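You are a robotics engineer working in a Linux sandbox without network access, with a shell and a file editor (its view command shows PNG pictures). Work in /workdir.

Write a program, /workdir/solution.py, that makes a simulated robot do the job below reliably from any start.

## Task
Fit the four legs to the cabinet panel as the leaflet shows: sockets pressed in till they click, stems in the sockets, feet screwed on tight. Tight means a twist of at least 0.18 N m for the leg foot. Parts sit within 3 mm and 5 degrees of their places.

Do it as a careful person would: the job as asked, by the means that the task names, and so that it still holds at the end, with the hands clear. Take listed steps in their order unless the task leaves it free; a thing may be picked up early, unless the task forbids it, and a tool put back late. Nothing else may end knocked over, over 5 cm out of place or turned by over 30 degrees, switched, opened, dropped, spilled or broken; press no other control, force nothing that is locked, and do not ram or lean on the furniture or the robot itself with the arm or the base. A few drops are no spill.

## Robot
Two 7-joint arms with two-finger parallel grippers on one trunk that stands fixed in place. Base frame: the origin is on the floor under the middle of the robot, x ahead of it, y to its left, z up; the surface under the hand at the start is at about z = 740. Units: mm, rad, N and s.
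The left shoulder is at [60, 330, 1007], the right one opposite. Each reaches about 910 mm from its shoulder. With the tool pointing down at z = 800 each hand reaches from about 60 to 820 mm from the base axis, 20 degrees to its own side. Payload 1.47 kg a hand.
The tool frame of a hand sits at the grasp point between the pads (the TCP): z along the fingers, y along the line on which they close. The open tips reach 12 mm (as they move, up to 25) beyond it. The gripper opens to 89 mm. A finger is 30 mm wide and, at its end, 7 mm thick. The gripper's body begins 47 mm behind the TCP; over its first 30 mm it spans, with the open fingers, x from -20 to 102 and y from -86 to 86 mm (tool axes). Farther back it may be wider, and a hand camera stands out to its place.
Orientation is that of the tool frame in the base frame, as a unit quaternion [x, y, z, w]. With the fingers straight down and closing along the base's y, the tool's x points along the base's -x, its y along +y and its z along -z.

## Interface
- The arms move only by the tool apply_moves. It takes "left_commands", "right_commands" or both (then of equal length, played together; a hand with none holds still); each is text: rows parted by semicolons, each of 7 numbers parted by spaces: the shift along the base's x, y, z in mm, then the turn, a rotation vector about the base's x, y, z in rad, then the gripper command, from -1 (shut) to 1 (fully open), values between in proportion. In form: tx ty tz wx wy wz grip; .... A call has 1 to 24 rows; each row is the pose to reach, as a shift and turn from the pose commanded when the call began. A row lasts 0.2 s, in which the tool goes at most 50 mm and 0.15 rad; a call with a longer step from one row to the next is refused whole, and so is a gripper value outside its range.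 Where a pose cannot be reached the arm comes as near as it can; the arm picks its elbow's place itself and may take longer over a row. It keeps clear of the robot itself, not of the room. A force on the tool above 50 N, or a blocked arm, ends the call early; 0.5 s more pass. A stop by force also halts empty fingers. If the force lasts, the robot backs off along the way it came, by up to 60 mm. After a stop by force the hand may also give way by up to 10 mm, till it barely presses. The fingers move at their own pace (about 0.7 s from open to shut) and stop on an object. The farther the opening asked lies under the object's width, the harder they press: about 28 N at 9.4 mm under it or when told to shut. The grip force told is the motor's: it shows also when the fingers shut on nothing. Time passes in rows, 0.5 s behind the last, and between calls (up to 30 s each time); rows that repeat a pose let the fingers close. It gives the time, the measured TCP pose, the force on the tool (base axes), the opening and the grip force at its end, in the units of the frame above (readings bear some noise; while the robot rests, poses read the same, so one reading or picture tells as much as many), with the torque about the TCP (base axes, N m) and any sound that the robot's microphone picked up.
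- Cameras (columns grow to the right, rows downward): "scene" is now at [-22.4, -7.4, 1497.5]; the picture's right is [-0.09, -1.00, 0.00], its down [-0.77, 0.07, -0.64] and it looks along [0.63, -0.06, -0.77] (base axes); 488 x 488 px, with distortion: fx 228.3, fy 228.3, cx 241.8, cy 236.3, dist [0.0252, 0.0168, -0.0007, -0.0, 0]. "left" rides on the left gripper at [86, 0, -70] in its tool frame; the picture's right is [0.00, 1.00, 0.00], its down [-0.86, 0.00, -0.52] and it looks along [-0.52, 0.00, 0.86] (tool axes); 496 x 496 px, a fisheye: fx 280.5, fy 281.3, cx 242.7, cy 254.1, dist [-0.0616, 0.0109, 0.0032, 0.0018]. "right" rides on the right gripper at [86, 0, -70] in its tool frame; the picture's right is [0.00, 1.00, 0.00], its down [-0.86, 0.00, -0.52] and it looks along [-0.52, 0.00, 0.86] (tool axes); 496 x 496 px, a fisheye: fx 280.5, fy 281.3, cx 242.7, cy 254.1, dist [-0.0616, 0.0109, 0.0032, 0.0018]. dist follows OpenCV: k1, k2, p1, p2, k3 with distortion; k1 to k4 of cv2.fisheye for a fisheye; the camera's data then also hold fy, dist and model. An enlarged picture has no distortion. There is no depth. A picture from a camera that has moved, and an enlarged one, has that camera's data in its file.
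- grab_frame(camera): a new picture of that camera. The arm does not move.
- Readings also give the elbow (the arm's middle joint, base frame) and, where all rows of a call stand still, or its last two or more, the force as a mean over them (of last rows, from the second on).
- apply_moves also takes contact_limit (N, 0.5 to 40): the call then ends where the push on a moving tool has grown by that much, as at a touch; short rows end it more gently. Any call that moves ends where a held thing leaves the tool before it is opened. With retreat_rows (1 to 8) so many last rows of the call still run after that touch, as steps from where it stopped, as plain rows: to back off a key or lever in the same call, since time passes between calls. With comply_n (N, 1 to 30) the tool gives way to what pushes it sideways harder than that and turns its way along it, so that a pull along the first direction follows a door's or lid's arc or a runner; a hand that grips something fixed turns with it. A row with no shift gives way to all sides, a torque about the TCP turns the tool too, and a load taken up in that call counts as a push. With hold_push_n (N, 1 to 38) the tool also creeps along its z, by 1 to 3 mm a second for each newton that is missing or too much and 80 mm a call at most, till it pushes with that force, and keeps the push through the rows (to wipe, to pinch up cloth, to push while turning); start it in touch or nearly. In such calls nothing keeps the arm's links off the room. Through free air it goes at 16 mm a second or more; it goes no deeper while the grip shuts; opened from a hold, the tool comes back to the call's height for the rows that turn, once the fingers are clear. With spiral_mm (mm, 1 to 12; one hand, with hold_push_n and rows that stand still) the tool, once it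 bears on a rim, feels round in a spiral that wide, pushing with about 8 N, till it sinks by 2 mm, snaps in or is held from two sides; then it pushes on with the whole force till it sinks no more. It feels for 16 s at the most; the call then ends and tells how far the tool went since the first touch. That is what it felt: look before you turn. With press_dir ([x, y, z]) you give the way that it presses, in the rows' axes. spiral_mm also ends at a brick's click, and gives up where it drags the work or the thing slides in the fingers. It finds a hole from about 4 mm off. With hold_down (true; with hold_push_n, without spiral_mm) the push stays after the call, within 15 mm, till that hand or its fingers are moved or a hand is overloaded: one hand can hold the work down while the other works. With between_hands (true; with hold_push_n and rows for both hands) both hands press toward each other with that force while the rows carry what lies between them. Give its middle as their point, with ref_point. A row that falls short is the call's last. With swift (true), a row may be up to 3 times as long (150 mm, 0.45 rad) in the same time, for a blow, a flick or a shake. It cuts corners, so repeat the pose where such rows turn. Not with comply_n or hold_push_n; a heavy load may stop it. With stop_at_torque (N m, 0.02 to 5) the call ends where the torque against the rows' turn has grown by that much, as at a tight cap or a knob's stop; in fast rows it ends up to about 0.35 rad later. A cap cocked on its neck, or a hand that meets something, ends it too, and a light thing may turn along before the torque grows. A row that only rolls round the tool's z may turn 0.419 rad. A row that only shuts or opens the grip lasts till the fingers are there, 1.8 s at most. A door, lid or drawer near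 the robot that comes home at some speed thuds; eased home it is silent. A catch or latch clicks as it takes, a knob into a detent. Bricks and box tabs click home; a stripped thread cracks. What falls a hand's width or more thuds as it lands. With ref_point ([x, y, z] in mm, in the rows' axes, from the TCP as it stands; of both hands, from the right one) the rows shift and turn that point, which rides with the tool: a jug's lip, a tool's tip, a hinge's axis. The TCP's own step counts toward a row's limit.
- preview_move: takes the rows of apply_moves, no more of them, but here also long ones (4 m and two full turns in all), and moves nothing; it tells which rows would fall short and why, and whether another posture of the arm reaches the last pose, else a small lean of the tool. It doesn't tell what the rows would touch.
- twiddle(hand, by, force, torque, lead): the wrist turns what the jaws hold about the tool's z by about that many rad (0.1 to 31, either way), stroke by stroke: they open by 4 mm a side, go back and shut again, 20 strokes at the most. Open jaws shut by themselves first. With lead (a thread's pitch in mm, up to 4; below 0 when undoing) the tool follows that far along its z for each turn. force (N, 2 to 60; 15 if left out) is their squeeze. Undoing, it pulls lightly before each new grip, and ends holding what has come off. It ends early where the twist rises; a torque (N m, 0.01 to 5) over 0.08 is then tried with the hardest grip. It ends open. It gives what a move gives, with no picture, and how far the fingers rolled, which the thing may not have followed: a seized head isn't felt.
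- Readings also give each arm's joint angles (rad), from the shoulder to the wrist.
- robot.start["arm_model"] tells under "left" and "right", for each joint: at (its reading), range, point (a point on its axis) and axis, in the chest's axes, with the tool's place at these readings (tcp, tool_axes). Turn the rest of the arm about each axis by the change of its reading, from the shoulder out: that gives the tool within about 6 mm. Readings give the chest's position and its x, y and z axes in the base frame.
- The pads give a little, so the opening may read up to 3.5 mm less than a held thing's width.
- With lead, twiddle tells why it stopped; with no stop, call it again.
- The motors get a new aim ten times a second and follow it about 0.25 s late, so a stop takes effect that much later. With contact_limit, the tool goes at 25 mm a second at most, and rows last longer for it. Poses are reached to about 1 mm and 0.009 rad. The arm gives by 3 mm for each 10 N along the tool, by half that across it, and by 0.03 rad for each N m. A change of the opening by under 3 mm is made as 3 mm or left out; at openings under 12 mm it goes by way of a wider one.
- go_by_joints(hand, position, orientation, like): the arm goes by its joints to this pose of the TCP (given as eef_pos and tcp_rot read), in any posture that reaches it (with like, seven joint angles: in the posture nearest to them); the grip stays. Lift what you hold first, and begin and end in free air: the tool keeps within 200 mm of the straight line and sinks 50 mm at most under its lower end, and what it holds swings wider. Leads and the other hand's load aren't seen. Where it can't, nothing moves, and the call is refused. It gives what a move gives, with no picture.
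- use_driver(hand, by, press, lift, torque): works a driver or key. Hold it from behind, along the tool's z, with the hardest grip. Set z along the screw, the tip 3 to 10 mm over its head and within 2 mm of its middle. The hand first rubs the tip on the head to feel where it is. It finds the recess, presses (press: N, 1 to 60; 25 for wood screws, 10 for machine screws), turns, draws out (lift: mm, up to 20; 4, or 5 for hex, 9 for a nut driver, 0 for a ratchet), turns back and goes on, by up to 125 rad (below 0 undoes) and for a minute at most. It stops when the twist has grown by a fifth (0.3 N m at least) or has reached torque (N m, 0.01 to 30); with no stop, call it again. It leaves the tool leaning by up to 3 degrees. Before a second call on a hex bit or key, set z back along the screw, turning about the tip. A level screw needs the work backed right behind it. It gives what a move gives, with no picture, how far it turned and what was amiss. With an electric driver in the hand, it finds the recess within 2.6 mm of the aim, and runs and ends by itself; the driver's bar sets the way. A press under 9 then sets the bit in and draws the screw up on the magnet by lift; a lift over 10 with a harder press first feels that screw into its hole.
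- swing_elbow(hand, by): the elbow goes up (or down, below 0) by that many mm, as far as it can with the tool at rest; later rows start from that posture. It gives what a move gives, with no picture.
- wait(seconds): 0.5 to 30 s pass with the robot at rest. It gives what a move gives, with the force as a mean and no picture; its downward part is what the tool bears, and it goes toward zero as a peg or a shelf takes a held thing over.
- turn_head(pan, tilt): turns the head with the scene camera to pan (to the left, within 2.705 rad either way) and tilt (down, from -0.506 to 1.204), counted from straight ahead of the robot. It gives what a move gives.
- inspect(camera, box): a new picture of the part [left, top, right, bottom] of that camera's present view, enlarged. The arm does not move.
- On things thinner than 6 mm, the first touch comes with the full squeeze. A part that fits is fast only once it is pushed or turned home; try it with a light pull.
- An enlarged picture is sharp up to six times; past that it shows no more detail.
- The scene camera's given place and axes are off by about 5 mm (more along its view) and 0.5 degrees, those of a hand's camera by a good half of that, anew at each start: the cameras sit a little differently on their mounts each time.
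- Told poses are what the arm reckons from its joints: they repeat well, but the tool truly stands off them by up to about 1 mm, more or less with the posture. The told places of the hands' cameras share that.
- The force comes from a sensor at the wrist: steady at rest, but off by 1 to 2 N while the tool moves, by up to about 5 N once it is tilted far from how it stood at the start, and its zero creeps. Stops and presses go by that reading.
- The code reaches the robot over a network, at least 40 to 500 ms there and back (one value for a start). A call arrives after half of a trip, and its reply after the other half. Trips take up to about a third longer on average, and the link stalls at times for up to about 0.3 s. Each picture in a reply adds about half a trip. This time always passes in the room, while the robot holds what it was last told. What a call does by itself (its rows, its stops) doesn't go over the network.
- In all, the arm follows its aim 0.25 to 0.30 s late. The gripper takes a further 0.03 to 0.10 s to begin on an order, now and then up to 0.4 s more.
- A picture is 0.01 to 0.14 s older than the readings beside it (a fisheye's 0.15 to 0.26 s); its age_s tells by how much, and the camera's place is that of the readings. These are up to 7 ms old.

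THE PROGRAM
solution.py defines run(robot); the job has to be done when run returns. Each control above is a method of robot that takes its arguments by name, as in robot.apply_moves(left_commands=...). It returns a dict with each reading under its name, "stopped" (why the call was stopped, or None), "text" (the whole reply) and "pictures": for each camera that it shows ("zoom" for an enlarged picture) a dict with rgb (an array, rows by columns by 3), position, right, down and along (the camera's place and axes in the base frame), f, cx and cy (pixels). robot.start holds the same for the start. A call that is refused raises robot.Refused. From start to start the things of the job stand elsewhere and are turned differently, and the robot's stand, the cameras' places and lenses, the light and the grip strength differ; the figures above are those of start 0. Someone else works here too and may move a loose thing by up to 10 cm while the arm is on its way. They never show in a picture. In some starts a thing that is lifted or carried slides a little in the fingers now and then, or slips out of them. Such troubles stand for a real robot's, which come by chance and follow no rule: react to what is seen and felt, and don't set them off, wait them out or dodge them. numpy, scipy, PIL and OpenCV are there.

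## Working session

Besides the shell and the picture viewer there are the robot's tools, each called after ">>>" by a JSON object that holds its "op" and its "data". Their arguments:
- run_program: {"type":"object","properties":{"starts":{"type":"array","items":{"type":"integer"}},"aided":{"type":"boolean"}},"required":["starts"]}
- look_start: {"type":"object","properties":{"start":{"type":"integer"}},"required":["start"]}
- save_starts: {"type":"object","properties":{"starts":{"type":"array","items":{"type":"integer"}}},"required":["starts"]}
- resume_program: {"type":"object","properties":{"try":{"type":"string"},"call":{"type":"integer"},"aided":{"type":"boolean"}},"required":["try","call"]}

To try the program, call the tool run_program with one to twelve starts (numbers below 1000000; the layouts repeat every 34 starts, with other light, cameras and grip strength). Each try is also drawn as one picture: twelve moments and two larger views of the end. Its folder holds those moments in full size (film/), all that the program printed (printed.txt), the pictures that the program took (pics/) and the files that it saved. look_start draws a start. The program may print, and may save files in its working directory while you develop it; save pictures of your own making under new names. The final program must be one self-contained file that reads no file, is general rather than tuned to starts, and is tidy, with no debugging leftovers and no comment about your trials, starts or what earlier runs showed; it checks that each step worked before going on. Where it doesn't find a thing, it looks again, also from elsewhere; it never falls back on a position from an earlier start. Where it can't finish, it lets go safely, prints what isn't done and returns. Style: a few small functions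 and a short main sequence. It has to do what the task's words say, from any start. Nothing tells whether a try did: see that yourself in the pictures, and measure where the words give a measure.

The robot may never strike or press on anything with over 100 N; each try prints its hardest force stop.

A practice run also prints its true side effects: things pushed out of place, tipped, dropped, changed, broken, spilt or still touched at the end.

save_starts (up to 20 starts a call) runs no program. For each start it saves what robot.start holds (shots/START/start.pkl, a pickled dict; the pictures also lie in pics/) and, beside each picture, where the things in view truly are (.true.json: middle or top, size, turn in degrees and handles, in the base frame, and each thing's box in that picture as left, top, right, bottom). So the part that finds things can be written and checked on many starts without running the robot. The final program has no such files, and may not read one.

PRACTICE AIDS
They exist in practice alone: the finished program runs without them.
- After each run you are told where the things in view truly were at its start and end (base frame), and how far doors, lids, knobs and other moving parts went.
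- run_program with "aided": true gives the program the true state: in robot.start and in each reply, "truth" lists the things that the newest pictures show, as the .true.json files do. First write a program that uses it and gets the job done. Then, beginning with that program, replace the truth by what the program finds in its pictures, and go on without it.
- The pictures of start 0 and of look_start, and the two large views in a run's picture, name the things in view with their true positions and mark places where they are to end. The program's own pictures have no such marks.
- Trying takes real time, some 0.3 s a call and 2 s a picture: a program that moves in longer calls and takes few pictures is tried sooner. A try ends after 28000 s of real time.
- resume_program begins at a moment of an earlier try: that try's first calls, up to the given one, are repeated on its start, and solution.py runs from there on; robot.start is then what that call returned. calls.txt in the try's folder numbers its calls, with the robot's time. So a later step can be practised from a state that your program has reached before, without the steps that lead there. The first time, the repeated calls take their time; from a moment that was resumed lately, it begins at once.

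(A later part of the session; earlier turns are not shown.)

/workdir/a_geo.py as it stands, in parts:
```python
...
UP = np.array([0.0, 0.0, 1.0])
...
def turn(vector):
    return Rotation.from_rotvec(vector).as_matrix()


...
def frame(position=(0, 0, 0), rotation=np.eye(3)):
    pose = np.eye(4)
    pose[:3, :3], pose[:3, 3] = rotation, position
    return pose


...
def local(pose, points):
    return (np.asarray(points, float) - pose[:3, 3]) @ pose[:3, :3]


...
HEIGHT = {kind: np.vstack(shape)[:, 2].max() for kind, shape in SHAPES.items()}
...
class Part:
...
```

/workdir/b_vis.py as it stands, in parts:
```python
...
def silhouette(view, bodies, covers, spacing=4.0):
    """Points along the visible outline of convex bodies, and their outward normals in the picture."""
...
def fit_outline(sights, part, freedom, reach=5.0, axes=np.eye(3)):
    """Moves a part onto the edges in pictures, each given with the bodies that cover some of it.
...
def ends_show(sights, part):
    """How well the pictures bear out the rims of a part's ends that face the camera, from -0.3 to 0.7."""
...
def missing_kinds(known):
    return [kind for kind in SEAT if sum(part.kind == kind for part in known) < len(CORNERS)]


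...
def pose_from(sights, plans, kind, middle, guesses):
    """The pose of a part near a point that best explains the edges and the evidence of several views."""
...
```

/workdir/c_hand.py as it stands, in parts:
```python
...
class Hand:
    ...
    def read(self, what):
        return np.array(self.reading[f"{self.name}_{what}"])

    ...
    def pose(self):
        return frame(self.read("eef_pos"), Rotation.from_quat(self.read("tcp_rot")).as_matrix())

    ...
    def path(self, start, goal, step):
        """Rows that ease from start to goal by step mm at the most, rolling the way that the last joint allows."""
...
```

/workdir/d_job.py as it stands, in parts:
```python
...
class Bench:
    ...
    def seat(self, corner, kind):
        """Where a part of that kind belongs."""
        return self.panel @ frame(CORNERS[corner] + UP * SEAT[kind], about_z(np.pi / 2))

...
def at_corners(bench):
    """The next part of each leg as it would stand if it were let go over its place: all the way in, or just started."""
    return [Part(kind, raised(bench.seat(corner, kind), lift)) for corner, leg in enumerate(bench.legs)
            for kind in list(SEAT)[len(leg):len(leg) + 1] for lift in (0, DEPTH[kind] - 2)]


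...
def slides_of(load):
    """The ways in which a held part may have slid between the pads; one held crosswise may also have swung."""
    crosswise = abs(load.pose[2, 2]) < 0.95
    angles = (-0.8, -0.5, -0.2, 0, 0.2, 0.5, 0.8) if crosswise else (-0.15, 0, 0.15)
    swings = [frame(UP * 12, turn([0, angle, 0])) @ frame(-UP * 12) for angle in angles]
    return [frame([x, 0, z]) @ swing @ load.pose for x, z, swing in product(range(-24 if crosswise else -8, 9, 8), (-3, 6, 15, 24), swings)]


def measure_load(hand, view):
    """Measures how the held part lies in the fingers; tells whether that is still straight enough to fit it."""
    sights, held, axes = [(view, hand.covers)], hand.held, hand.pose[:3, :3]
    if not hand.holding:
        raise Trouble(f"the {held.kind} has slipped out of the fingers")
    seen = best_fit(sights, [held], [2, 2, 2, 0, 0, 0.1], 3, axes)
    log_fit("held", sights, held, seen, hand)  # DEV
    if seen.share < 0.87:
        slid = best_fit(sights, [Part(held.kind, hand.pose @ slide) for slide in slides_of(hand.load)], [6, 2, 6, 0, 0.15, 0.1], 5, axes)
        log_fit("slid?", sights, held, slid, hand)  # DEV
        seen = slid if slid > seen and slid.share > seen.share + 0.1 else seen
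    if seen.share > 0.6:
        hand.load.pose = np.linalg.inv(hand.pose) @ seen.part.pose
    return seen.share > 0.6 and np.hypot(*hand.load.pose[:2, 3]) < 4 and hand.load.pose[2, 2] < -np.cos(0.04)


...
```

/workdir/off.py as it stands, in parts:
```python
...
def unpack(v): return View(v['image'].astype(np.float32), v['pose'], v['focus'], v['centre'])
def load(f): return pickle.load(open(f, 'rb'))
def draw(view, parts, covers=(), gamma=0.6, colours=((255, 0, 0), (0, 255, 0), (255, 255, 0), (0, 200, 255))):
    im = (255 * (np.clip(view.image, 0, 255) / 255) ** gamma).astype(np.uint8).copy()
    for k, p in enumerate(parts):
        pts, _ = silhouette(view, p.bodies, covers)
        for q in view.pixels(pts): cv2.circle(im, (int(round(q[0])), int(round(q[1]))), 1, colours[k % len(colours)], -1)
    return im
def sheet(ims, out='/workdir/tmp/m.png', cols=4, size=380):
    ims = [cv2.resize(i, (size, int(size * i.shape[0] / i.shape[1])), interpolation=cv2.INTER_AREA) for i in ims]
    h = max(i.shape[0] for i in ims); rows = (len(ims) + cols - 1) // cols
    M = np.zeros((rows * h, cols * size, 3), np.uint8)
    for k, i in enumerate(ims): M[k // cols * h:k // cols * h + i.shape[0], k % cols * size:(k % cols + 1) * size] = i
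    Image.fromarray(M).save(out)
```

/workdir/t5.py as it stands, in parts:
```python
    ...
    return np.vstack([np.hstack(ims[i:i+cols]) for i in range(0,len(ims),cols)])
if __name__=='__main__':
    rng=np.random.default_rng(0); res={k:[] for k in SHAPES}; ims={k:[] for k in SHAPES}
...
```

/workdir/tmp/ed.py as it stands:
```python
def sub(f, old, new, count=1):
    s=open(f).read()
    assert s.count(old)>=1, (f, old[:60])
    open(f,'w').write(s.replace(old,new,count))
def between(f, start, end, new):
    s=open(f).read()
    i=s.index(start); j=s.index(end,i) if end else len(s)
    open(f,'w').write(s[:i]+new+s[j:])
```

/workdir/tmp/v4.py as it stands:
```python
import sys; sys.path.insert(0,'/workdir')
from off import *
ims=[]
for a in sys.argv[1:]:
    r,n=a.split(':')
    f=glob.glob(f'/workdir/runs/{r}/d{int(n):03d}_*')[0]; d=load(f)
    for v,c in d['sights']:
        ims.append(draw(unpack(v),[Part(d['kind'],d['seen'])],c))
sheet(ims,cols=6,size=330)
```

```bash
cd /workdir && for r in runs/02[0-2]*; do grep -H 'slid?' $r/log.txt; done | awk '{ if ($0 ~ /moved \[ *-?[0-2]\.[0-9]* +-?[0-2]\.[0-9]* +-?[0-2]\.[0-9]* *\]/) next; print }' | cut -c6-220 | head -60
```

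```text
020_start10/log.txt:[138 249s]    slid? 17 stem [691.5 390.2 888.5] moved [ 1.  -0.4 -6.4] tilt 6.4 share 0.75 err [ 0.5 -0.8 -6.5] true tilt 1
020_start10/log.txt:[160 288s]    slid? 22 stem [541.6 110.5 887.2] moved [ 1.4  0.4 -8.5] tilt 8.3 share 0.79 err [ 0.6  1.5 -8.8] true tilt 0
020_start10/log.txt:[179 320s]    slid? 27 stem [641.5 -26.8 796. ] moved [ 6.2  2.9 -8.5] tilt 3.6 share 0.65 err [-1.5  0.2  6. ] true tilt 0
020_start10/log.txt:[231 410s]    slid? 37 stem [691.4 109.6 889.2] moved [ 0.7 -0.  -6.1] tilt 5.8 share 0.74 err [ 0.4 -0.4 -5.8] true tilt 0
020_start11/log.txt:[139 268s]    slid? 17 stem [ 689.5 -141.9  888.5] moved [-0.2 -1.1 -5.6] tilt 2.8 share 0.88 err [-0.5 -2.9 -5.5] true tilt 1
020_start11/log.txt:[159 306s]    slid? 22 stem [ 539.3 -141.7  889.4] moved [-0.7 -1.5 -5.7] tilt 3.0 share 0.92 err [-0.7 -2.7 -5.6] true tilt 0
020_start11/log.txt:[181 344s]    slid? 28 stem [ 539.7 -141.   889.5] moved [ 0.2 -1.1 -5.3] tilt 2.5 share 0.94 err [-0.3 -2.  -5.5] true tilt 0
020_start11/log.txt:[201 384s]    slid? 33 stem [541.1 139.1 888.5] moved [ 1.2 -0.7 -6.9] tilt 6.3 share 0.89 err [ 1.1 -1.9 -6.5] true tilt 0
020_start11/log.txt:[204 389s]    slid? 35 stem [615.5  40.5 838. ] moved [0.5 0.8 3.7] tilt 1.0 share 0.91 err [ 2.5 -0.5 -3. ] true tilt 6
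020_start11/log.txt:[296 558s]    slid? 53 foot [690.4 139.8 935. ] moved [ 0.5  0.2 -4.5] tilt 0.8 share 0.95 err [0.4 0.8 1. ] true tilt 0
020_start16/log.txt:[174 364s]    slid? 24 stem [ 539.4 -189.1  890.5] moved [-0.7  0.4 -3.4] tilt 1.3 share 0.76 err [-0.6 -0.1 -3.5] true tilt 0
020_start16/log.txt:[193 402s]    slid? 29 stem [ 613.9 -469.1  808.1] moved [-1.6  0.3  3.8] tilt 3.6 share 0.88 err [-1.1  0.9  4.1] true tilt 1
020_start16/log.txt:[243 508s]    slid? 39 stem [689.3  90.8 890. ] moved [ 0.1  0.1 -5.3] tilt 3.4 share 0.93 err [ 0.3 -0.2 -5. ] true tilt 0
020_start16/log.txt:[265 549s]    slid? 45 stem [687.7  91.7 898.2] moved [-0.6  0.3  3.2] tilt 3.4 share 0.85 err [-0.3  0.7  3.2] true tilt 0
020_start5/log.txt:[138 253s]    slid? 17 stem [688.7 289.7 898.1] moved [-0.8  0.5  3. ] tilt 2.7 share 0.81 err [-0.3  0.7  3.1] true tilt 0
020_start9/log.txt:[174 323s]    slid? 27 stem [616.2  41.8 825.9] moved [ 1.3  1.4 -7.9] tilt 8.7 share 0.85 err [ 0.2 -0.2 -5.1] true tilt 4
020_start9/log.txt:[213 391s]    slid? 36 stem [623.7  44.8 826.2] moved [ 8.3  4.6 -7.8] tilt 7.7 share 0.81 err [1.7 0.8 3.2] true tilt 0
020_start9/log.txt:[313 566s]    slid? 57 stem [538.8 240.2 898.2] moved [-0.2  0.1  3.4] tilt 2.9 share 0.91 err [-0.2  0.2  3.2] true tilt 0
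020_start9/log.txt:[316 572s]    slid? 59 stem [615.2 160.3 827.6] moved [-0.2  0.2 -6.2] tilt 4.3 share 0.87 err [-0.8  0.3 -2.4] true tilt 2
020_start9/log.txt:[357 638s]    slid? 69 stem [539.9 240.6 898. ] moved [ 0.2 -0.1  3.1] tilt 2.3 share 0.90 err [-0.1  0.6  3. ] true tilt 1
021_start0/log.txt:[239 441s]    slid? 28 stem [ 604.8 -445.8  801.1] moved [-9.3  2.  -4.6] tilt 10.7 share 0.32 err [ 5.8  3.2 14.1] true tilt 41
021_start13/log.txt:[266 572s]    slid? 36 stem [ 614.5 -298.5  803.8] moved [ 0.1  0.9 -6.6] tilt 4.2 share 0.65 err [ 0.5  1.5 13.8] true tilt 0
021_start13/log.txt:[287 614s]    slid? 40 stem [535.2 136.  873. ] moved [ -3.9  -4.4 -22.3] tilt 0.4 share 1.00 err [-0.8 -1.   0. ] true tilt 1
021_start2/log.txt:[146 288s]    slid? 16 socket [614.6  10.9 787.1] moved [ -0.3   0.9 -20.3] tilt 1.0 share 1.00 err [-0.4  0.9 -0.9] true tilt 0
021_start4/log.txt:[331 605s]    slid? 43 stem [556.4  37.9 841.2] moved [1.3 7.3 5.8] tilt 45.2 share 0.89 err [0.4 6.9 6.2] true tilt 134
021_start7/log.txt:[259 547s]    slid? 30 stem [614.4 -68.8 836.6] moved [ 0.1  1.2 -3. ] tilt 14.7 share 0.52 err [ 3.4 -6.8 16.6] true tilt 1
022_start5/log.txt:[272 511s]   ! slid? 33 stem [540.5 290.8 889.4] moved [ 0.3  1.1 -5. ] tilt 4.2 share 0.70 score 5.4 err [ 0.5  0.8 -5.6] true tilt 0
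022_start6/log.txt:[458 877s]   ! slid? 51 stem [540.1 189.6 882.9] moved [  0.4  -0.8 -11.2] tilt 8.1 share 0.72 score 5.9 err [  0.1  -0.4 -11.1] true tilt 1
022_start9/log.txt:[655 1289s]   ! slid? 69 stem [544.9 238.9 898.8] moved [ 5.3 -1.6  3.6] tilt 10.9 share 0.76 score 5.0 err [-10.1   6.9  45.8] true tilt 6
```

```bash
cd /workdir && sed -n 192,207p runs/022_start9/log.txt | cut -c1-260; python3 tmp/v4.py 022_start9:68 022_start9:69; ls runs/022_start9 | tail -12
```

```text
[632 1240s]    grip lean 16 slope -15 pitch 84 roll -0.0 gap 34/56 slack 33 tips at [-0.6 -3.9 49.6]
[634 1246s]   . play 7 {'contact_limit': 8} r [703.2, -146.7, 777.8] ypr [-167.1   -5.6  -15. ] roll -0.06 F [-0.1, 0.2, -0.6] M [-0.01, 0.0, 0.01] gap 55.9 0.1 
[636 1248s]   . gripped r [701.5, -147.6, 775.7] ypr [-167.7   -6.   -15.1] roll -0.05 F [-0.4, 0.6, -0.8] M [-0.07, -0.02, 0.02] gap 33.5 27.9 
[639 1255s]    held 66 stem [614.6  39.  840.4] moved [-0.2 -1.7  0.1] tilt 7.1 share 0.99 score 9.3 err [ 0.6 -1.   0.4] true tilt 7
[640 1258s]   . play 23 {'contact_limit': 2.5} r [600.8, 53.8, 826.2] ypr [137.   76.5   2.2] roll 2.16 F [0.2, 1.3, 0.7] M [-0.1, -0.04, -0.2] gap 33.5 27.6 ['stopped in row 12 (right hand): the force on the tool changed by as much as was asked']
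[640 1258s]   . set down r [600.8, 53.8, 826.2] ypr [137.   76.5   2.2] roll 2.16 F [0.2, 1.3, 0.7] M [-0.1, -0.04, -0.2] gap 33.5 27.6 ['stopped in row 12 (right hand): the force on the tool changed by as much as was asked']
[642 1261s] MOVE left stem [614.5  39.  820. ] fit
[648 1274s]    loose 67 stem [609.5  43.9 820. ] moved [-5.   4.9 -0. ] tilt 0.0 share 0.99 score 8.4 err [-0.5 -0.1 -0. ] true tilt 0
[648 1274s]    grip lean 0 slope 0 pitch 0 roll 0.4 gap 34/56 slack 99 tips at [-0.  0. 46.]
[650 1280s]   . play 7 {'contact_limit': 8} l [610.0, 43.8, 840.6] ypr [130.8  -0.3   0.2] roll 0.33 F [0.1, 1.2, -0.7] M [-0.19, 0.02, 0.0] gap 55.9 0.1 
[652 1283s]   . gripped l [609.2, 43.5, 840.1] ypr [130.8   0.1  -0.2] roll 0.32 F [0.3, 1.2, -0.8] M [-0.2, 0.04, 0.0] gap 34.0 27.5 
[655 1289s]    held 68 stem [538.7 240.4 895.3] moved [-0.9 -0.1  0.1] tilt 0.3 share 0.51 score 2.5 err [-16.3   8.4  42.3] true tilt 6
[655 1289s]   ! slid? 69 stem [544.9 238.9 898.8] moved [ 5.3 -1.6  3.6] tilt 10.9 share 0.76 score 5.0 err [-10.1   6.9  45.8] true tilt 6
[655 1289s] TROUBLE the stem has slid in the fingers
[656 1293s] TROUBLE the left hand fell short of its aim
[657 1295s]   ! play 7  l [616.7, 144.4, 877.6] ypr [165.5  13.8  -0.5] roll -0.11 F [-0.8, 0.9, 1.5] M [-0.33, -0.04, -0.08] gap 26.5 26.8 ['stopped in row 7 (left hand): the force on the tool passed its limit at 55 N (the readings are from after the stop)']
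d065_loose_stem.pkl
d066_held_stem.pkl
d067_loose_stem.pkl
d068_held_stem.pkl
d069_slid_stem.pkl
film
film.png
joints.txt
log.txt
pics
printed.txt
solution.py
```

View /workdir/tmp/m.png

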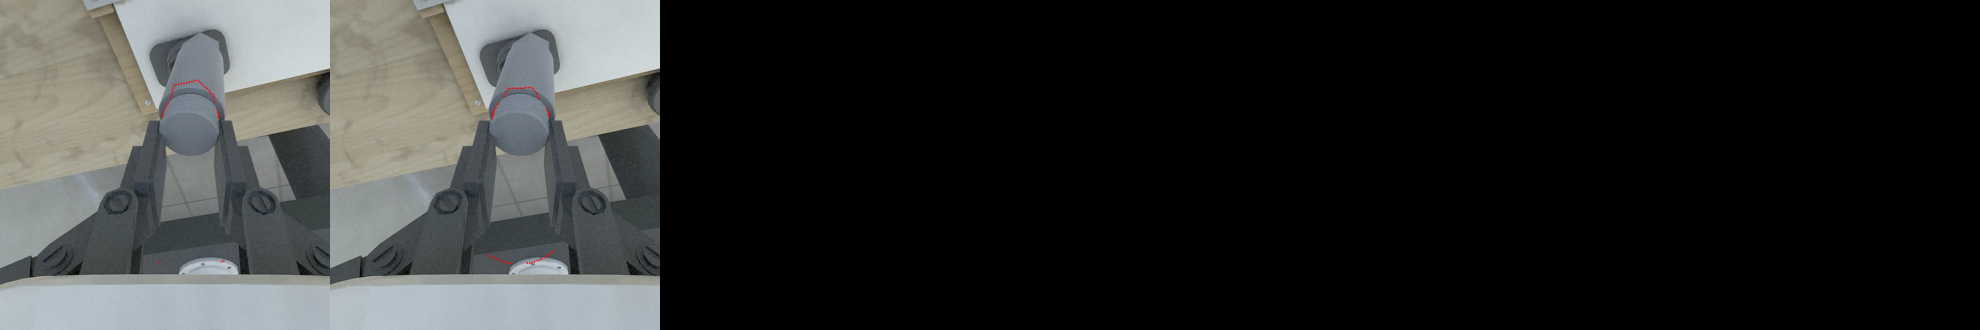

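```bash
cd /workdir && cat > tmp/e1.py <<'EOF'
exec(open('tmp/ed.py').read())
between('d_job.py', 'def slides_of', 'def measure_load', '''def slides_of(load):
    """The ways in which a held part may have slid and swung between the pads."""
    if abs(load.pose[2, 2]) < 0.95:
        slides = product(range(-24, 25, 8), range(-3, 25, 9), (-0.8, -0.5, -0.2, 0, 0.2, 0.5, 0.8))
    else:
        slides = product((-8, 0, 8), range(-3, int(HEIGHT[load.kind] / 2) + 9, 9), (-0.15, 0, 0.15))
    return [frame([x, 0, 12], turn([0, swing, 0])) @ frame(UP * (z - 12)) @ load.pose for x, z, swing in slides]


''')
EOF
python3 tmp/e1.py && time python3 tmp/v8.py '02[012]' 2>&1 | grep -v 'true move \[ *-\?[0-2]\.[0-9]* \+-\?[0-2]\.[0-9]* \+-\?[0-2]\.[0-9]* *\].*err [01]\.[0-9] tilt' | cut -c1-200
```

```text
    020_start10/d027_slid_stem.pkl   tight 0.17/0.2 wide 0.98/9.4 true move [ 5.8  1.6 15.5] tilt 1->0 | err 1.2 tilt 0 wide err 1.2
    020_start11/d017_slid_stem.pkl   tight 0.98/11.0 wide 0.97/10.8 true move [ 1.5 -1.1  0.2] tilt 1->1 | err 2.7 tilt 1 wide err 3.6
    020_start11/d022_slid_stem.pkl   tight 0.97/10.5 wide 0.96/10.8 true move [ 0.7 -1.1  0.1] tilt 0->0 | err 2.3 tilt 0 wide err 3.9
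BAD 020_start11/d024_slid_stem.pkl   tight 0.89/10.2 wide 0.98/10.9 true move [ 2.3 -1.4 -5.8] tilt 0->3 | err 6.3 tilt 0 wide err 3.0
    020_start11/d033_slid_stem.pkl   tight 0.88/9.3 wide 0.97/12.1 true move [ 0.3 -1.1  0.4] tilt 0->0 | err 2.2 tilt 0 wide err 2.7
BAD 020_start11/d035_slid_stem.pkl   tight 0.82/8.3 wide 0.88/9.2 true move [-0.8 -1.8 -6.9] tilt 0->6 | err 6.5 tilt 0 wide err 2.2
    020_start11/d053_slid_foot.pkl   tight 0.51/2.8 wide 0.95/9.7 true move [0.3 0.6 5.5] tilt 0->0 | err 1.3 tilt 1 wide err 1.3
BAD 020_start16/d041_slid_stem.pkl   tight 0.89/9.0 wide 1.00/9.2 true move [-0.4  0.2 -5. ] tilt 0->3 | err 4.2 tilt 0 wide err 0.8
    020_start5/d019_slid_stem.pkl    tight 0.86/5.2 wide 0.78/7.0 true move [1.  0.5 2.4] tilt 0->3 | err 2.0 tilt 0 wide err 7.0
    020_start9/d025_slid_stem.pkl    tight 0.84/5.9 wide 0.96/9.7 true move [ 0.5  0.8 -0.4] tilt 0->0 | err 2.1 tilt 2 wide err 2.1
BAD 020_start9/d027_slid_stem.pkl    tight 0.96/6.5 wide 1.00/9.5 true move [ 2.1 -0.4  2.7] tilt 0->4 | err 3.5 tilt 0 wide err 2.8
    020_start9/d036_slid_stem.pkl    tight 0.17/0.2 wide 0.94/8.6 true move [ 7.5 -0.1 11. ] tilt 0->0 | err 1.0 tilt 2 wide err 1.0
    020_start9/d048_slid_stem.pkl    tight 0.89/5.1 wide 0.92/9.9 true move [ 1.5 -0.1  2.6] tilt 0->3 | err 2.7 tilt 0 wide err 3.7
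BAD 020_start9/d059_slid_stem.pkl    tight 0.89/8.0 wide 0.97/9.9 true move [ 0.8 -0.   3.8] tilt 0->2 | err 3.4 tilt 0 wide err 1.7
BAD 021_start0/d028_slid_stem.pkl    tight 0.17/0.3 wide 0.35/1.2 true move [-14.2   5.1  18.7] tilt 1->41 | err 23.7 tilt 8 wide err 23.7
    021_start13/d036_slid_stem.pkl   tight 0.46/1.7 wide 0.98/8.3 true move [-19.8  -0.2   4.8] tilt 2->0 | err 0.8 tilt 0 wide err 0.8
    021_start13/d040_slid_stem.pkl   tight 0.37/1.3 wide 1.00/11.2 true move [-4.5  0.2 22.3] tilt 0->1 | err 1.3 tilt 0 wide err 1.3
    021_start2/d016_slid_socket.pkl  tight 0.14/0.1 wide 1.00/11.9 true move [-5.6 -0.2 18.6] tilt 0->0 | err 1.2 tilt 0 wide err 1.2
BAD 021_start2/d047_slid_stem.pkl    tight 0.66/3.7 wide 0.70/4.6 true move [-0.5 -0.1 -1. ] tilt 3->175 | err 2.3 tilt 3 wide err 2.9
BAD 021_start4/d043_slid_stem.pkl    tight 0.75/3.6 wide 0.90/5.2 true move [-0.5 -0.8 -0.5] tilt 46->134 | err 24.7 tilt 52 wide err 24.7
    021_start7/d030_slid_stem.pkl    tight 0.33/0.9 wide 0.86/6.6 true move [-21.1  -1.1  -2.9] tilt 3->1 | err 1.0 tilt 2 wide err 1.0
BAD 022_start9/d069_slid_stem.pkl    tight 0.51/2.5 wide 0.75/5.2 true move [17.   4.1 42.2] tilt 0->6 | err 47.3 tilt 11 wide err 47.3
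real	0m58.304s
user	1m54.107s
sys	0m0.145s
```

```bash
cd /workdir && ls runs/02[12]*/d*_examine_* | wc -l; ls runs/022*/d*_examine_* | wc -l; grep -h EXAMINE runs/022*/log.txt | wc -l; for r in runs/022*; do grep -H EXAMINE $r/log.txt; done | awk '{ if ($0 ~ /share (0\.[89]|1\.)/) next; print }' | sed 's/log.txt:\[[^]]*\] EXAMINE//' | cut -c10-180
```

```text
240
136
136
start13/ 25 stem [809.4  18.3 757.9] moved [ 2.  -0.6  0.9] tilt 88.1 share 0.61 score 3693 err [1.4 0.3 0.9] true tilt 90
start13/ 27 stem [418.8 456.2 854.8] moved [-74.2  91.4  64.8] tilt 152.2 share 0.31 score 0 err [-389.2  438.2   97.8] true tilt 90
start13/ 28 stem [383.1 500.4 784.5] moved [-62.6 120.2  27.5] tilt 20.7 share 0.12 score 0 err [-424.9  482.4   27.5] true tilt 90
start13/ 29 stem [329.5 571.8 776.5] moved [-121.   111.3  -13.5] tilt 162.6 share 0.10 score 0 err [-478.5  553.8   19.5] true tilt 90
start13/ 32 stem [375.9 624.3 743.1] moved [-52.6  68.6 -46.9] tilt 4.9 share 0.11 score 0 err [-432.1  606.3  -13.9] true tilt 90
start13/ 33 stem [351.1 123.9 882.5] moved [-51.4  36.7 125.5] tilt 16.7 share 0.43 score 0 err [-124.9  438.9   92.5] true tilt 0
start13/ 35 stem [340.4 356.  771.6] moved [-86.6   9.7 -18.4] tilt 41.7 share 0.16 score 0 err [-467.6  338.    14.6] true tilt 90
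start13/ 41 stem [809.6  18.4 757.6] moved [ 2.1 -0.5  0.6] tilt 88.3 share 0.59 score 3257 err [1.6 0.4 0.6] true tilt 90
start13/ 45 stem [344.5  19.2 885.5] moved [-45.3 -91.7 128.5] tilt 164.4 share 0.46 score 0 err [-131.5  334.2   95.5] true tilt 0
start13/ 46 stem [370.4 613.4 746.3] moved [-29.5  34.9 -10.7] tilt 17.8 share 0.16 score 0 err [-437.6  595.4  -10.7] true tilt 90
start13/ 48 stem [389.5 452.1 837.6] moved [-36.6 110.2  47.6] tilt 21.1 share 0.18 score 0 err [-418.5  434.1   80.6] true tilt 90
start13/ 66 stem [812.9  17.7 758.2] moved [ 5.4 -1.3  1.2] tilt 88.0 share 0.39 score 1406 err [ 4.9 -0.3  1.2] true tilt 90
start13/ 70 stem [362.8 122.8 884.6] moved [-55.9  44.6 127.6] tilt 172.8 share 0.36 score 0 err [-177.2  -17.2   59.6] true tilt 0
start13/ 71 stem [375.6 626.6 746.4] moved [-55.3  72.4 -43.6] tilt 179.3 share 0.08 score 0 err [-164.4  486.6  -78.6] true tilt 0
start13/ 73 stem [386.  460.3 805.9] moved [-38.3 115.5  15.9] tilt 45.9 share 0.15 score 0 err [-154.   320.3  -19.1] true tilt 0
start13/ 77 stem [808.   17.2 763.9] moved [ 0.5 -1.8  6.9] tilt 73.6 share 0.42 score 2055 err [-0.  -0.8  6.9] true tilt 90
start13/ 79 stem [413.9 293.4 886.7] moved [-75.3 -73.9  96.7] tilt 4.4 share 0.34 score 0 err [-126.1  153.4   61.7] true tilt 0
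start13/ 80 stem [348.2 300.4 792.4] moved [-93.6 -79.1  35.4] tilt 160.0 share 0.23 score 0 err [-191.8  160.4  -32.6] true tilt 0
start13/ 81 stem [376.1 552.9 775.3] moved [-46.3  86.   18.3] tilt 38.3 share 0.09 score 0 err [-163.9  412.9  -49.7] true tilt 0
start13/ 84 stem [302.4  19.  863.9] moved [-113.6  -59.   106.9] tilt 26.3 share 0.46 score 0 err [-237.6 -121.    38.9] true tilt 0
start13/ 85 stem [361.9 614.3 750.9] moved [-30.9  70.2  -6.1] tilt 142.0 share 0.09 score 0 err [-178.1  474.3  -74.1] true tilt 0
start13/ 87 stem [387.8 456.3 807.8] moved [-36.5 113.8  17.8] tilt 5.1 share 0.16 score 0 err [-152.2  316.3  -17.2] true tilt 0
start13/ 91 stem [812.7  17.6 758. ] moved [ 5.2 -1.4  1. ] tilt 88.4 share 0.35 score 1230 err [ 4.7 -0.4  1. ] true tilt 90
start13/ 95 stem [326.9  22.  829.6] moved [-96.1 -79.9  39.6] tilt 92.3 share 0.33 score 0 err [-213.1 -118.     4.6] true tilt 0
start13/ 96 stem [342.2 629.  884.3] moved [-51.8  77.9 127.3] tilt 178.3 share 0.17 score 0 err [-197.8  489.    59.3] true tilt 0
start13/ 98 stem [360.3 467.1 791. ] moved [-64.6 118.5   1. ] tilt 125.2 share 0.21 score 0 err [-179.7  327.1  -34. ] true tilt 0
start13/ 102 stem [813.8  10.5 750.5] moved [ 6.3 -8.5 -6.5] tilt 107.0 share 0.53 score 2489 err [ 5.8 -7.5 -6.5] true tilt 90
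start13/ 106 stem [444.8 697.3 874. ] moved [ 43.9 120.4 117. ] tilt 47.0 share 0.55 score 0 err [-95.2 557.3  49. ] true tilt 0
start13/ 107 stem [307.8  27.9 884.2] moved [-84.3 -84.6 127.2] tilt 143.7 share 0.44 score 0 err [-232.2 -112.1   59.2] true tilt 0
start13/ 109 stem [384.  458.9 755.8] moved [-42.8 110.6 -34.2] tilt 131.5 share 0.25 score 0 err [-156.   318.9  -69.2] true tilt 0
start13/ 113 stem [811.   18.1 757.3] moved [ 3.4 -0.8  0.3] tilt 90.7 share 0.55 score 3209 err [3.  0.1 0.3] true tilt 90
start13/ 117 stem [321.   28.7 843.9] moved [-78.7 -61.5  86.9] tilt 2.5 share 0.28 score 0 err [-219.  -111.3   18.9] true tilt 0
start13/ 118 stem [379.1 552.  766.8] moved [-44.4  -7.7 -23.2] tilt 144.3 share 0.21 score 0 err [-160.9  412.   -58.2] true tilt 0
start13/ 120 stem [386.8 454.2 798.5] moved [-40.7 108.9   8.5] tilt 93.5 share 0.27 score 0 err [-153.2  314.2  -26.5] true tilt 0
start13/ 124 stem [810.8  18.2 757.2] moved [ 3.3 -0.9  0.2] tilt 89.9 share 0.57 score 3181 err [2.8 0.2 0.2] true tilt 90
start13/ 127 stem [813.2  18.1 756.8] moved [-25.8   7.4  -0.2] tilt 117.3 share 0.32 score 898 err [ 5.2  0.1 -0.2] true tilt 90
start13/ 129 stem [297.3 159.4 873.4] moved [-92.8  48.7 116.4] tilt 81.9 share 0.35 score 0 err [-242.7   19.4   48.4] true tilt 0
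start13/ 130 stem [378.3 632.5 752.4] moved [-50.   77.5 -37.6] tilt 176.0 share 0.12 score 0 err [-161.7  492.5  -72.6] true tilt 0
start13/ 132 stem [387.9 438.9 822.1] moved [-37.6  94.   32.1] tilt 112.8 share 0.18 score 0 err [-152.1  298.9   -2.9] true tilt 0
start13/ 136 stem [810.9  18.1 757.2] moved [ 3.4 -0.8  0.2] tilt 90.3 share 0.59 score 3297 err [2.9 0.1 0.2] true tilt 90
start13/ 138 stem [372.2 277.4 800.3] moved [-114.2  -92.5   10.3] tilt 40.4 share 0.30 score 0 err [-167.8  137.4  -24.7] true tilt 0
start13/ 139 stem [387.5 492.4 786.7] moved [-62.4 118.7  29.7] tilt 64.6 share 0.18 score 0 err [-152.5  352.4  -38.3] true tilt 0
start13/ 140 stem [357.7 506.8 769.5] moved [-65.   41.6  12.5] tilt 36.6 share 0.17 score 0 err [-182.3  366.8  -55.5] true tilt 0
start13/ 143 stem [812.   17.6 756.1] moved [  5.4 -34.3 -33.9] tilt 93.5 share 0.51 score 2807 err [ 4.  -0.4 -0.9] true tilt 90
start13/ 144 stem [298.3  54.5 851.5] moved [-102.4  -32.6   94.5] tilt 89.2 share 0.24 score 0 err [-241.7  -85.5   26.5] true tilt 0
start13/ 145 stem [379.1 627.8 758.8] moved [-47.3  69.9 -31.2] tilt 177.8 share 0.13 score 0 err [-160.9  487.8  -66.2] true tilt 0
start13/ 147 stem [387.5 440.3 805.2] moved [-39.2  96.5  15.2] tilt 171.1 share 0.13 score 0 err [-152.5  300.3  -19.8] true tilt 0
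start7/ 32 stem [ 905.1 -212.2  777.6] moved [109.2  16.8  20.6] tilt 91.0 share 0.28 score 45 err [ 95.1  82.8 -12.4] true tilt 0
start7/ 34 stem [ 692.2 -197.   829.3] moved [ 0.7 25.4 42.3] tilt 178.7 share 0.30 score 522 err [ 0.2 -0.  -7.7] true tilt 9
start7/ 35 stem [ 377.9 -383.6  878.1] moved [-105.6   16.7   88.1] tilt 147.8 share 0.39 score 0 err [-112.1  119.4   88.1] true tilt 0
start7/ 36 stem [ 382.5 -495.4  744.6] moved [-54.6 -79.2 -12.4] tilt 80.4 share 0.34 score 0 err [-107.5    7.6  -45.4] true tilt 0
start9/ 28 stem [ 710.4 -202.9  757.1] moved [-44.3 -29.7   2.1] tilt 89.6 share 0.63 score 3140 err [ 0.4 12.1  0.1] true tilt 90
start9/ 29 stem [ 697.4 -147.9  764.6] moved [-2.8  1.9  7.6] tilt 74.1 share 0.42 score 1431 err [ 0.4 -3.9  7.6] true tilt 90
start9/ 30 stem [ 710.3 -204.3  757.5] moved [4.  9.4 0.5] tilt 90.0 share 0.63 score 3212 err [ 0.3 10.7  0.5] true tilt 90
start9/ 32 stem [409.1 520.2 879.2] moved [-64.7  72.3 122.2] tilt 63.4 share 0.64 score 0 err [-287.9  664.2  122.2] true tilt 90
start9/ 33 foot [383.  462.6 885.9] moved [-79.4  41.2  95.9] tilt 17.0 share 0.42 score 0 err [-72.  371.6 130.9] true tilt 0
start9/ 34 foot [316.8 549.4 879.2] moved [-100.5    7.4  122.2] tilt 64.9 share 0.40 score 0 err [-138.2  458.4  124.2] true tilt 0
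start9/ 36 foot [832.1 -29.9 808.3] moved [-45.   14.   51.3] tilt 70.0 share 0.31 score 152 err [ 78.1 143.1  53.3] true tilt 0
start9/ 37 foot [ 536.9 -564.5  844.4] moved [ 93.9 -59.6  89.4] tilt 132.8 share 0.24 score 0 err [-230.1 -203.5   89.4] true tilt 0
start9/ 38 stem [868.6 -28.7 744.1] moved [-60.8 -17.4 -22.1] tilt 138.4 share 0.35 score 118 err [ 10.6 156.3 -45.9] true tilt 0
start9/ 40 stem [369.4  63.7 892.1] moved [-75.6 -75.7 135.1] tilt 168.7 share 0.63 score 0 err [-327.6  207.7  135.1] true tilt 90
start9/ 41 stem [856.5 276.4 782.6] moved [-37.7 -66.9  25.6] tilt 69.5 share 0.41 score 266 err [159.5 420.4  25.6] true tilt 90
```

```bash
cd /workdir && cat > tmp/e1.py <<'EOF'
exec(open('tmp/ed.py').read())
between('d_job.py', 'def slides_of', 'def measure_load', '''def slides_of(load):
    """The ways in which a held part may have slid and swung between the pads."""
    swings = (-0.15, 0, 0.15) if abs(load.pose[2, 2]) > 0.95 else (-0.8, -0.5, -0.2, 0, 0.2, 0.5, 0.8)
    slides = product(range(-24, 25, 8), np.arange(-3, 27 + HEIGHT[load.kind] * abs(load.pose[2, 2]) / 4, 9), swings)
    return [frame([x, 0, 12], turn([0, swing, 0])) @ frame(UP * (z - 12)) @ load.pose for x, z, swing in slides]


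''')
EOF
python3 tmp/e1.py && time python3 tmp/v8.py '022' 2>&1 | grep -v 'true move \[ *-\?[0-2]\.[0-9]* \+-\?[0-2]\.[0-9]* \+-\?[0-2]\.[0-9]* *\].*err [01]\.[0-9] tilt' | cut -c1-200; python3 tmp/v4.py 022_start9:28 022_start9:29 022_start13:25 022_start13:66 022_start7:34 022_start13:143
```

```text
BAD 022_start9/d069_slid_stem.pkl    tight 0.51/2.5 wide 0.75/5.2 true move [17.   4.1 42.2] tilt 0->6 | err 47.3 tilt 11 wide err 47.3
real	0m15.364s
user	0m29.250s
sys	0m0.072s
```

View /workdir/tmp/m.png

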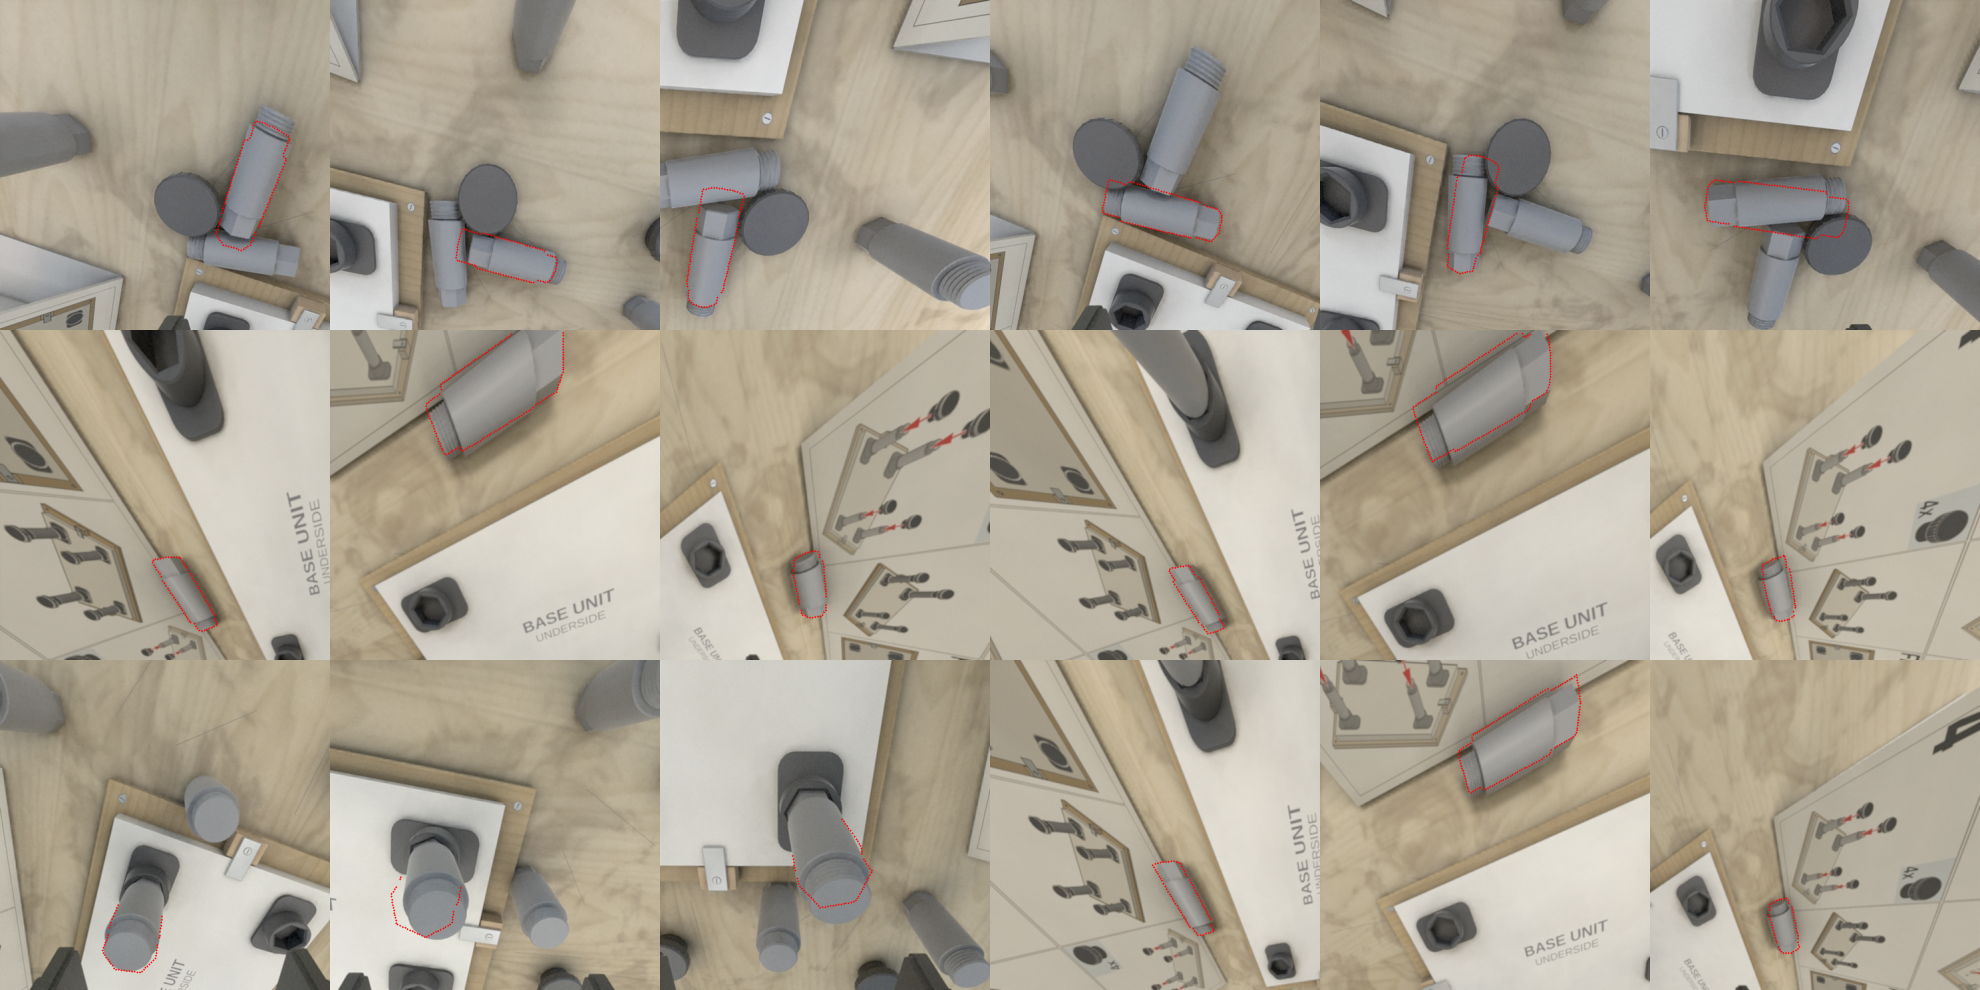

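```bash
cd /workdir && cat > tmp/v9.py <<'EOF'
import sys; sys.path.insert(0,'/workdir')
from off import *
d=load(glob.glob('/workdir/runs/022_start9/d069*')[0]); kind='stem'
pose=d['hand']; v,cs=d['sights'][0]; sights=[(unpack(v),cs)]
held=Part(kind,d['before']); loadp=Part(kind,np.linalg.inv(pose)@held.pose)
t=min([t for t in d['truth'] if 'stem' in t['name']],key=lambda t:np.linalg.norm(held.middle-t['centre'])); print(t, local(pose,t['centre']), loadp.middle, pose[:3,2])
R=[]
for s in slides_of(loadp):
    p,sh=fit_outline(sights,Part(kind,pose@s),[6,2,6,0,0.15,0.1],5,pose[:3,:3])
    R.append((np.linalg.norm(p.middle-t['centre']),sh,ends_show(sights,p),len(silhouette(sights[0][0],p.bodies,cs)[0]),p))
R.sort(key=lambda r:r[0])
for r in R[:5]: print(np.round(r[:4],2), local(pose,r[4].middle))
p,sh=fit_outline(sights,R[0][4],[6,4,6,0.15,0.15,0.1],5,pose[:3,:3]); print(sh,p.middle-t['centre'],local(pose,p.middle))
sheet([draw(sights[0][0],[R[0][4]],cs),draw(sights[0][0],[p],cs)],cols=2,size=500)
EOF
python3 tmp/v9.py
```

```text
{'name': 'leg stem', 'centre': [555.0, 232.0, 853.0], 'size': [34.0, 34.0, 100.0], 'yaw': 19.0, 'tilt': 6, 'foot_top_z': [801.0, 905.0]} [16.8  3.6 62.3] [-0.1 -0.5 20.1] [ 0. -0. -1.]
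[ 3.   0.5  0.2 94. ] [17.3  0.7 62.7]
[ 3.2  0.5  0.3 91. ] [16.1  0.5 62.3]
[ 4.3  0.3 -0.1 80. ] [17.4 -0.2 60.5]
[ 5.4  0.4  0.  89. ] [20.8  0.4 64. ]
[  6.    0.5   0.2 103. ] [22.2  1.2 60.9]
0.9782608695652174 [-0.1  0.   0.5] [16.7  3.6 61.8]
```

View /workdir/tmp/m.png

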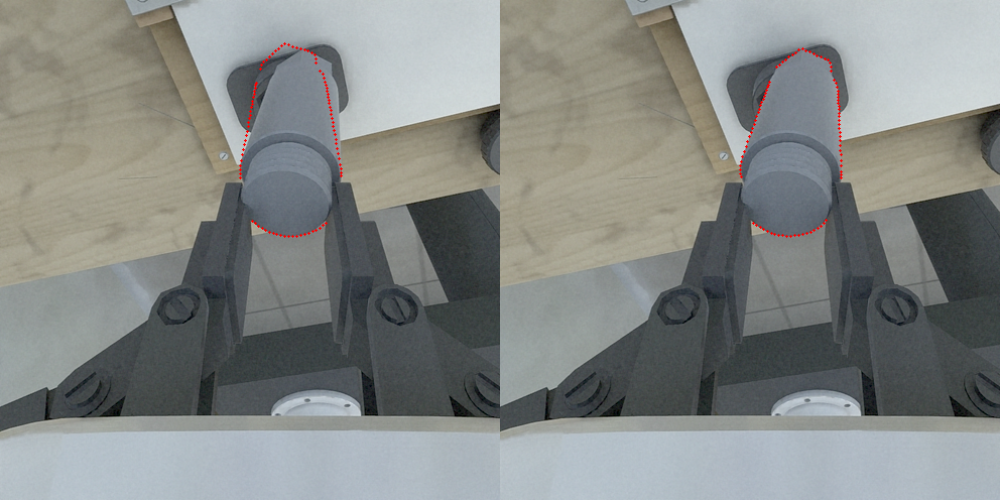

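```bash
cd /workdir && sed -i 's/\[6, 2, 6, 0, 0.15, 0.1\]/[6, 3, 6, 0.07, 0.15, 0.1]/' d_job.py && sed -i 's/\[6,2,6,0,0.15,0.1\]/[6,3,6,0.07,0.15,0.1]/' tmp/v8.py && time python3 tmp/v8.py '02[012]' 2>&1 | grep -v 'true move \[ *-\?[0-2]\.[0-9]* \+-\?[0-2]\.[0-9]* \+-\?[0-2]\.[0-9]* *\].*err [01]\.[0-9] tilt' | cut -c1-160
cat > tmp/x1.py <<'EOF'
# examine regression
import sys; sys.path.insert(0,'/workdir')
from off import *
from multiprocessing import Pool
cv2.setNumThreads(1)
tl=lambda p:np.degrees(np.arccos(np.clip(p.pose[2,2],-1,1)))
def one(f):
    d=load(f)
    if 'plans' not in d or 'legs' not in d: return None
    sights=[(unpack(v),c) for v,c in d['sights']]; plans=[unpack(p) for p in d['plans']]
    class B: pass
    b=B(); b.panel=d['panel']; b.legs=[{k:Part(k,p) for k,p in leg.items()} for leg in d['legs']]
    parts=[Part(k,p) for k,p,_ in d['loose']]+[p for leg in b.legs for p in leg.values()]
    b.seat=lambda c,k: Bench.seat(b,c,k)
    point=d['point']; t0=time.process_time()
    started=[p for p in at_corners(b) if np.linalg.norm(p.middle-point)<80]
    best=max(pose_from(sights,plans,k,point,[p for p in started if p.kind==k]) for k in missing_kinds(parts))
    ts=[t for t in d['truth'] if best.part.kind in t['name'] and 'leaflet' not in t['name']]
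    t=min(ts,key=lambda t:np.linalg.norm(best.part.middle-t['centre'])) if ts else dict(centre=[0,0,0],tilt=0)
    e=np.linalg.norm(best.part.middle-t['centre']); et=abs(tl(best.part)-t['tilt'])
    return f[14:-4].replace('_examine',''),best.part.kind,best.share,best.score,e,et,time.process_time()-t0,best.part.pose
if __name__=='__main__':
    fs=sorted(glob.glob('/workdir/runs/'+(sys.argv[1] if sys.argv[1:] else '022')+'*/d*_examine_*'))
    fs=[f for f in fs if 'start13' not in f or int(f.split('/d')[-1][:3]) in (25,27,33,41,66,77,91,102,106,127,143) or int(f.split('/d')[-1][:3])<25]
    with Pool(2) as p: R=[r for r in p.map(one,fs,1) if r]
    pickle.dump(R,open('/workdir/tmp/x1.pkl','wb'))
    good=[r for r in R if r[4]<4 and r[5]<6]; print(len(R),'good',len(good),'cpu %.1f max %.1f'%(np.mean([r[6] for r in R]),max(r[6] for r in R)))
    for r in R:
        ok=r[4]<4 and r[5]<6
        if (ok and (r[2]<0.75 or r[3]<1500)) or (not ok and r[3]>200): print('good' if ok else 'BAD ',r[0],'share %.2f score %.0f err %.1f tilt %.0f'%r[2:6])
EOF
time python3 tmp/x1.py
```

```text
    020_start10/d027_slid_stem.pkl   tight 0.17/0.2 wide 1.00/9.6 true move [ 5.8  1.6 15.5] tilt 1->0 | err 1.1 tilt 1 wide err 1.1
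    020_start11/d017_slid_stem.pkl   tight 0.98/11.0 wide 0.89/9.7 true move [ 1.5 -1.1  0.2] tilt 1->1 | err 2.7 tilt 1 wide err 4.7
    020_start11/d022_slid_stem.pkl   tight 0.97/10.5 wide 0.97/11.6 true move [ 0.7 -1.1  0.1] tilt 0->0 | err 2.3 tilt 0 wide err 3.5
BAD 020_start11/d024_slid_stem.pkl   tight 0.89/10.2 wide 0.98/10.6 true move [ 2.3 -1.4 -5.8] tilt 0->3 | err 6.3 tilt 0 wide err 2.7
    020_start11/d033_slid_stem.pkl   tight 0.88/9.3 wide 0.82/9.5 true move [ 0.3 -1.1  0.4] tilt 0->0 | err 2.2 tilt 0 wide err 5.2
BAD 020_start11/d035_slid_stem.pkl   tight 0.82/8.3 wide 0.89/9.4 true move [-0.8 -1.8 -6.9] tilt 0->6 | err 6.5 tilt 0 wide err 2.8
    020_start11/d053_slid_foot.pkl   tight 0.51/2.8 wide 0.95/9.6 true move [0.3 0.6 5.5] tilt 0->0 | err 1.3 tilt 1 wide err 1.3
BAD 020_start16/d041_slid_stem.pkl   tight 0.89/9.0 wide 0.89/9.0 true move [-0.4  0.2 -5. ] tilt 0->3 | err 4.2 tilt 0 wide err 3.5
    020_start5/d019_slid_stem.pkl    tight 0.86/5.2 wide 0.80/7.2 true move [1.  0.5 2.4] tilt 0->3 | err 2.0 tilt 0 wide err 6.9
BAD 020_start9/d027_slid_stem.pkl    tight 0.96/6.5 wide 1.00/11.2 true move [ 2.1 -0.4  2.7] tilt 0->4 | err 3.5 tilt 0 wide err 1.6
    020_start9/d036_slid_stem.pkl    tight 0.17/0.2 wide 0.97/9.0 true move [ 7.5 -0.1 11. ] tilt 0->0 | err 0.2 tilt 0 wide err 0.2
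    020_start9/d048_slid_stem.pkl    tight 0.89/5.1 wide 0.96/9.0 true move [ 1.5 -0.1  2.6] tilt 0->3 | err 2.7 tilt 0 wide err 1.2
BAD 020_start9/d059_slid_stem.pkl    tight 0.89/8.0 wide 0.95/8.9 true move [ 0.8 -0.   3.8] tilt 0->2 | err 3.4 tilt 0 wide err 1.5
BAD 021_start0/d028_slid_stem.pkl    tight 0.17/0.3 wide 0.54/2.2 true move [-14.2   5.1  18.7] tilt 1->41 | err 23.3 tilt 14 wide err 23.3
    021_start13/d036_slid_stem.pkl   tight 0.46/1.7 wide 0.96/8.2 true move [-19.8  -0.2   4.8] tilt 2->0 | err 0.8 tilt 0 wide err 0.8
    021_start13/d040_slid_stem.pkl   tight 0.37/1.3 wide 0.99/11.1 true move [-4.5  0.2 22.3] tilt 0->1 | err 1.3 tilt 0 wide err 1.3
    021_start2/d016_slid_socket.pkl  tight 0.14/0.1 wide 1.00/12.3 true move [-5.6 -0.2 18.6] tilt 0->0 | err 1.3 tilt 1 wide err 1.3
BAD 021_start2/d047_slid_stem.pkl    tight 0.66/3.7 wide 0.70/4.5 true move [-0.5 -0.1 -1. ] tilt 3->175 | err 2.3 tilt 3 wide err 2.9
    021_start7/d030_slid_stem.pkl    tight 0.33/0.9 wide 0.90/7.4 true move [-21.1  -1.1  -2.9] tilt 3->1 | err 1.1 tilt 2 wide err 1.1
    022_start9/d069_slid_stem.pkl    tight 0.51/2.5 wide 0.99/11.1 true move [17.   4.1 42.2] tilt 0->6 | err 0.7 tilt 6 wide err 0.7
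99 good 77 cpu 8.7 max 14.3
good 022_start13/d025_stem share 0.61 score 3855 err 1.7 tilt 2
good 022_start13/d041_stem share 0.59 score 3399 err 1.8 tilt 2
BAD  022_start13/d066_stem share 0.39 score 1440 err 5.1 tilt 2
BAD  022_start13/d077_stem share 0.42 score 2103 err 6.9 tilt 16
BAD  022_start13/d091_stem share 0.42 score 1914 err 9.5 tilt 17
BAD  022_start13/d102_stem share 0.53 score 2556 err 11.5 tilt 17
good 022_start13/d127_stem share 0.41 score 1639 err 2.7 tilt 5
good 022_start13/d143_stem share 0.56 score 3432 err 3.6 tilt 3
good 022_start6/d027_stem share 0.86 score 1384 err 0.8 tilt 1
BAD  022_start7/d032_stem share 0.25 score 257 err 126.9 tilt 57
BAD  022_start7/d034_stem share 0.30 score 522 err 7.7 tilt 170
BAD  022_start9/d028_stem share 0.63 score 3140 err 12.1 tilt 0
BAD  022_start9/d029_stem share 0.42 score 1431 err 8.5 tilt 16
BAD  022_start9/d030_stem share 0.63 score 3212 err 10.7 tilt 0
BAD  022_start9/d036_foot share 0.31 score 424 err 156.8 tilt 81
BAD  022_start9/d038_stem share 0.36 score 470 err 158.8 tilt 35
BAD  022_start9/d041_stem share 0.35 score 503 err 461.0 tilt 19
real	2m18.599s
user	4m33.951s
sys	0m0.191s

real	7m18.566s
user	14m24.963s
sys	0m1.140s
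```

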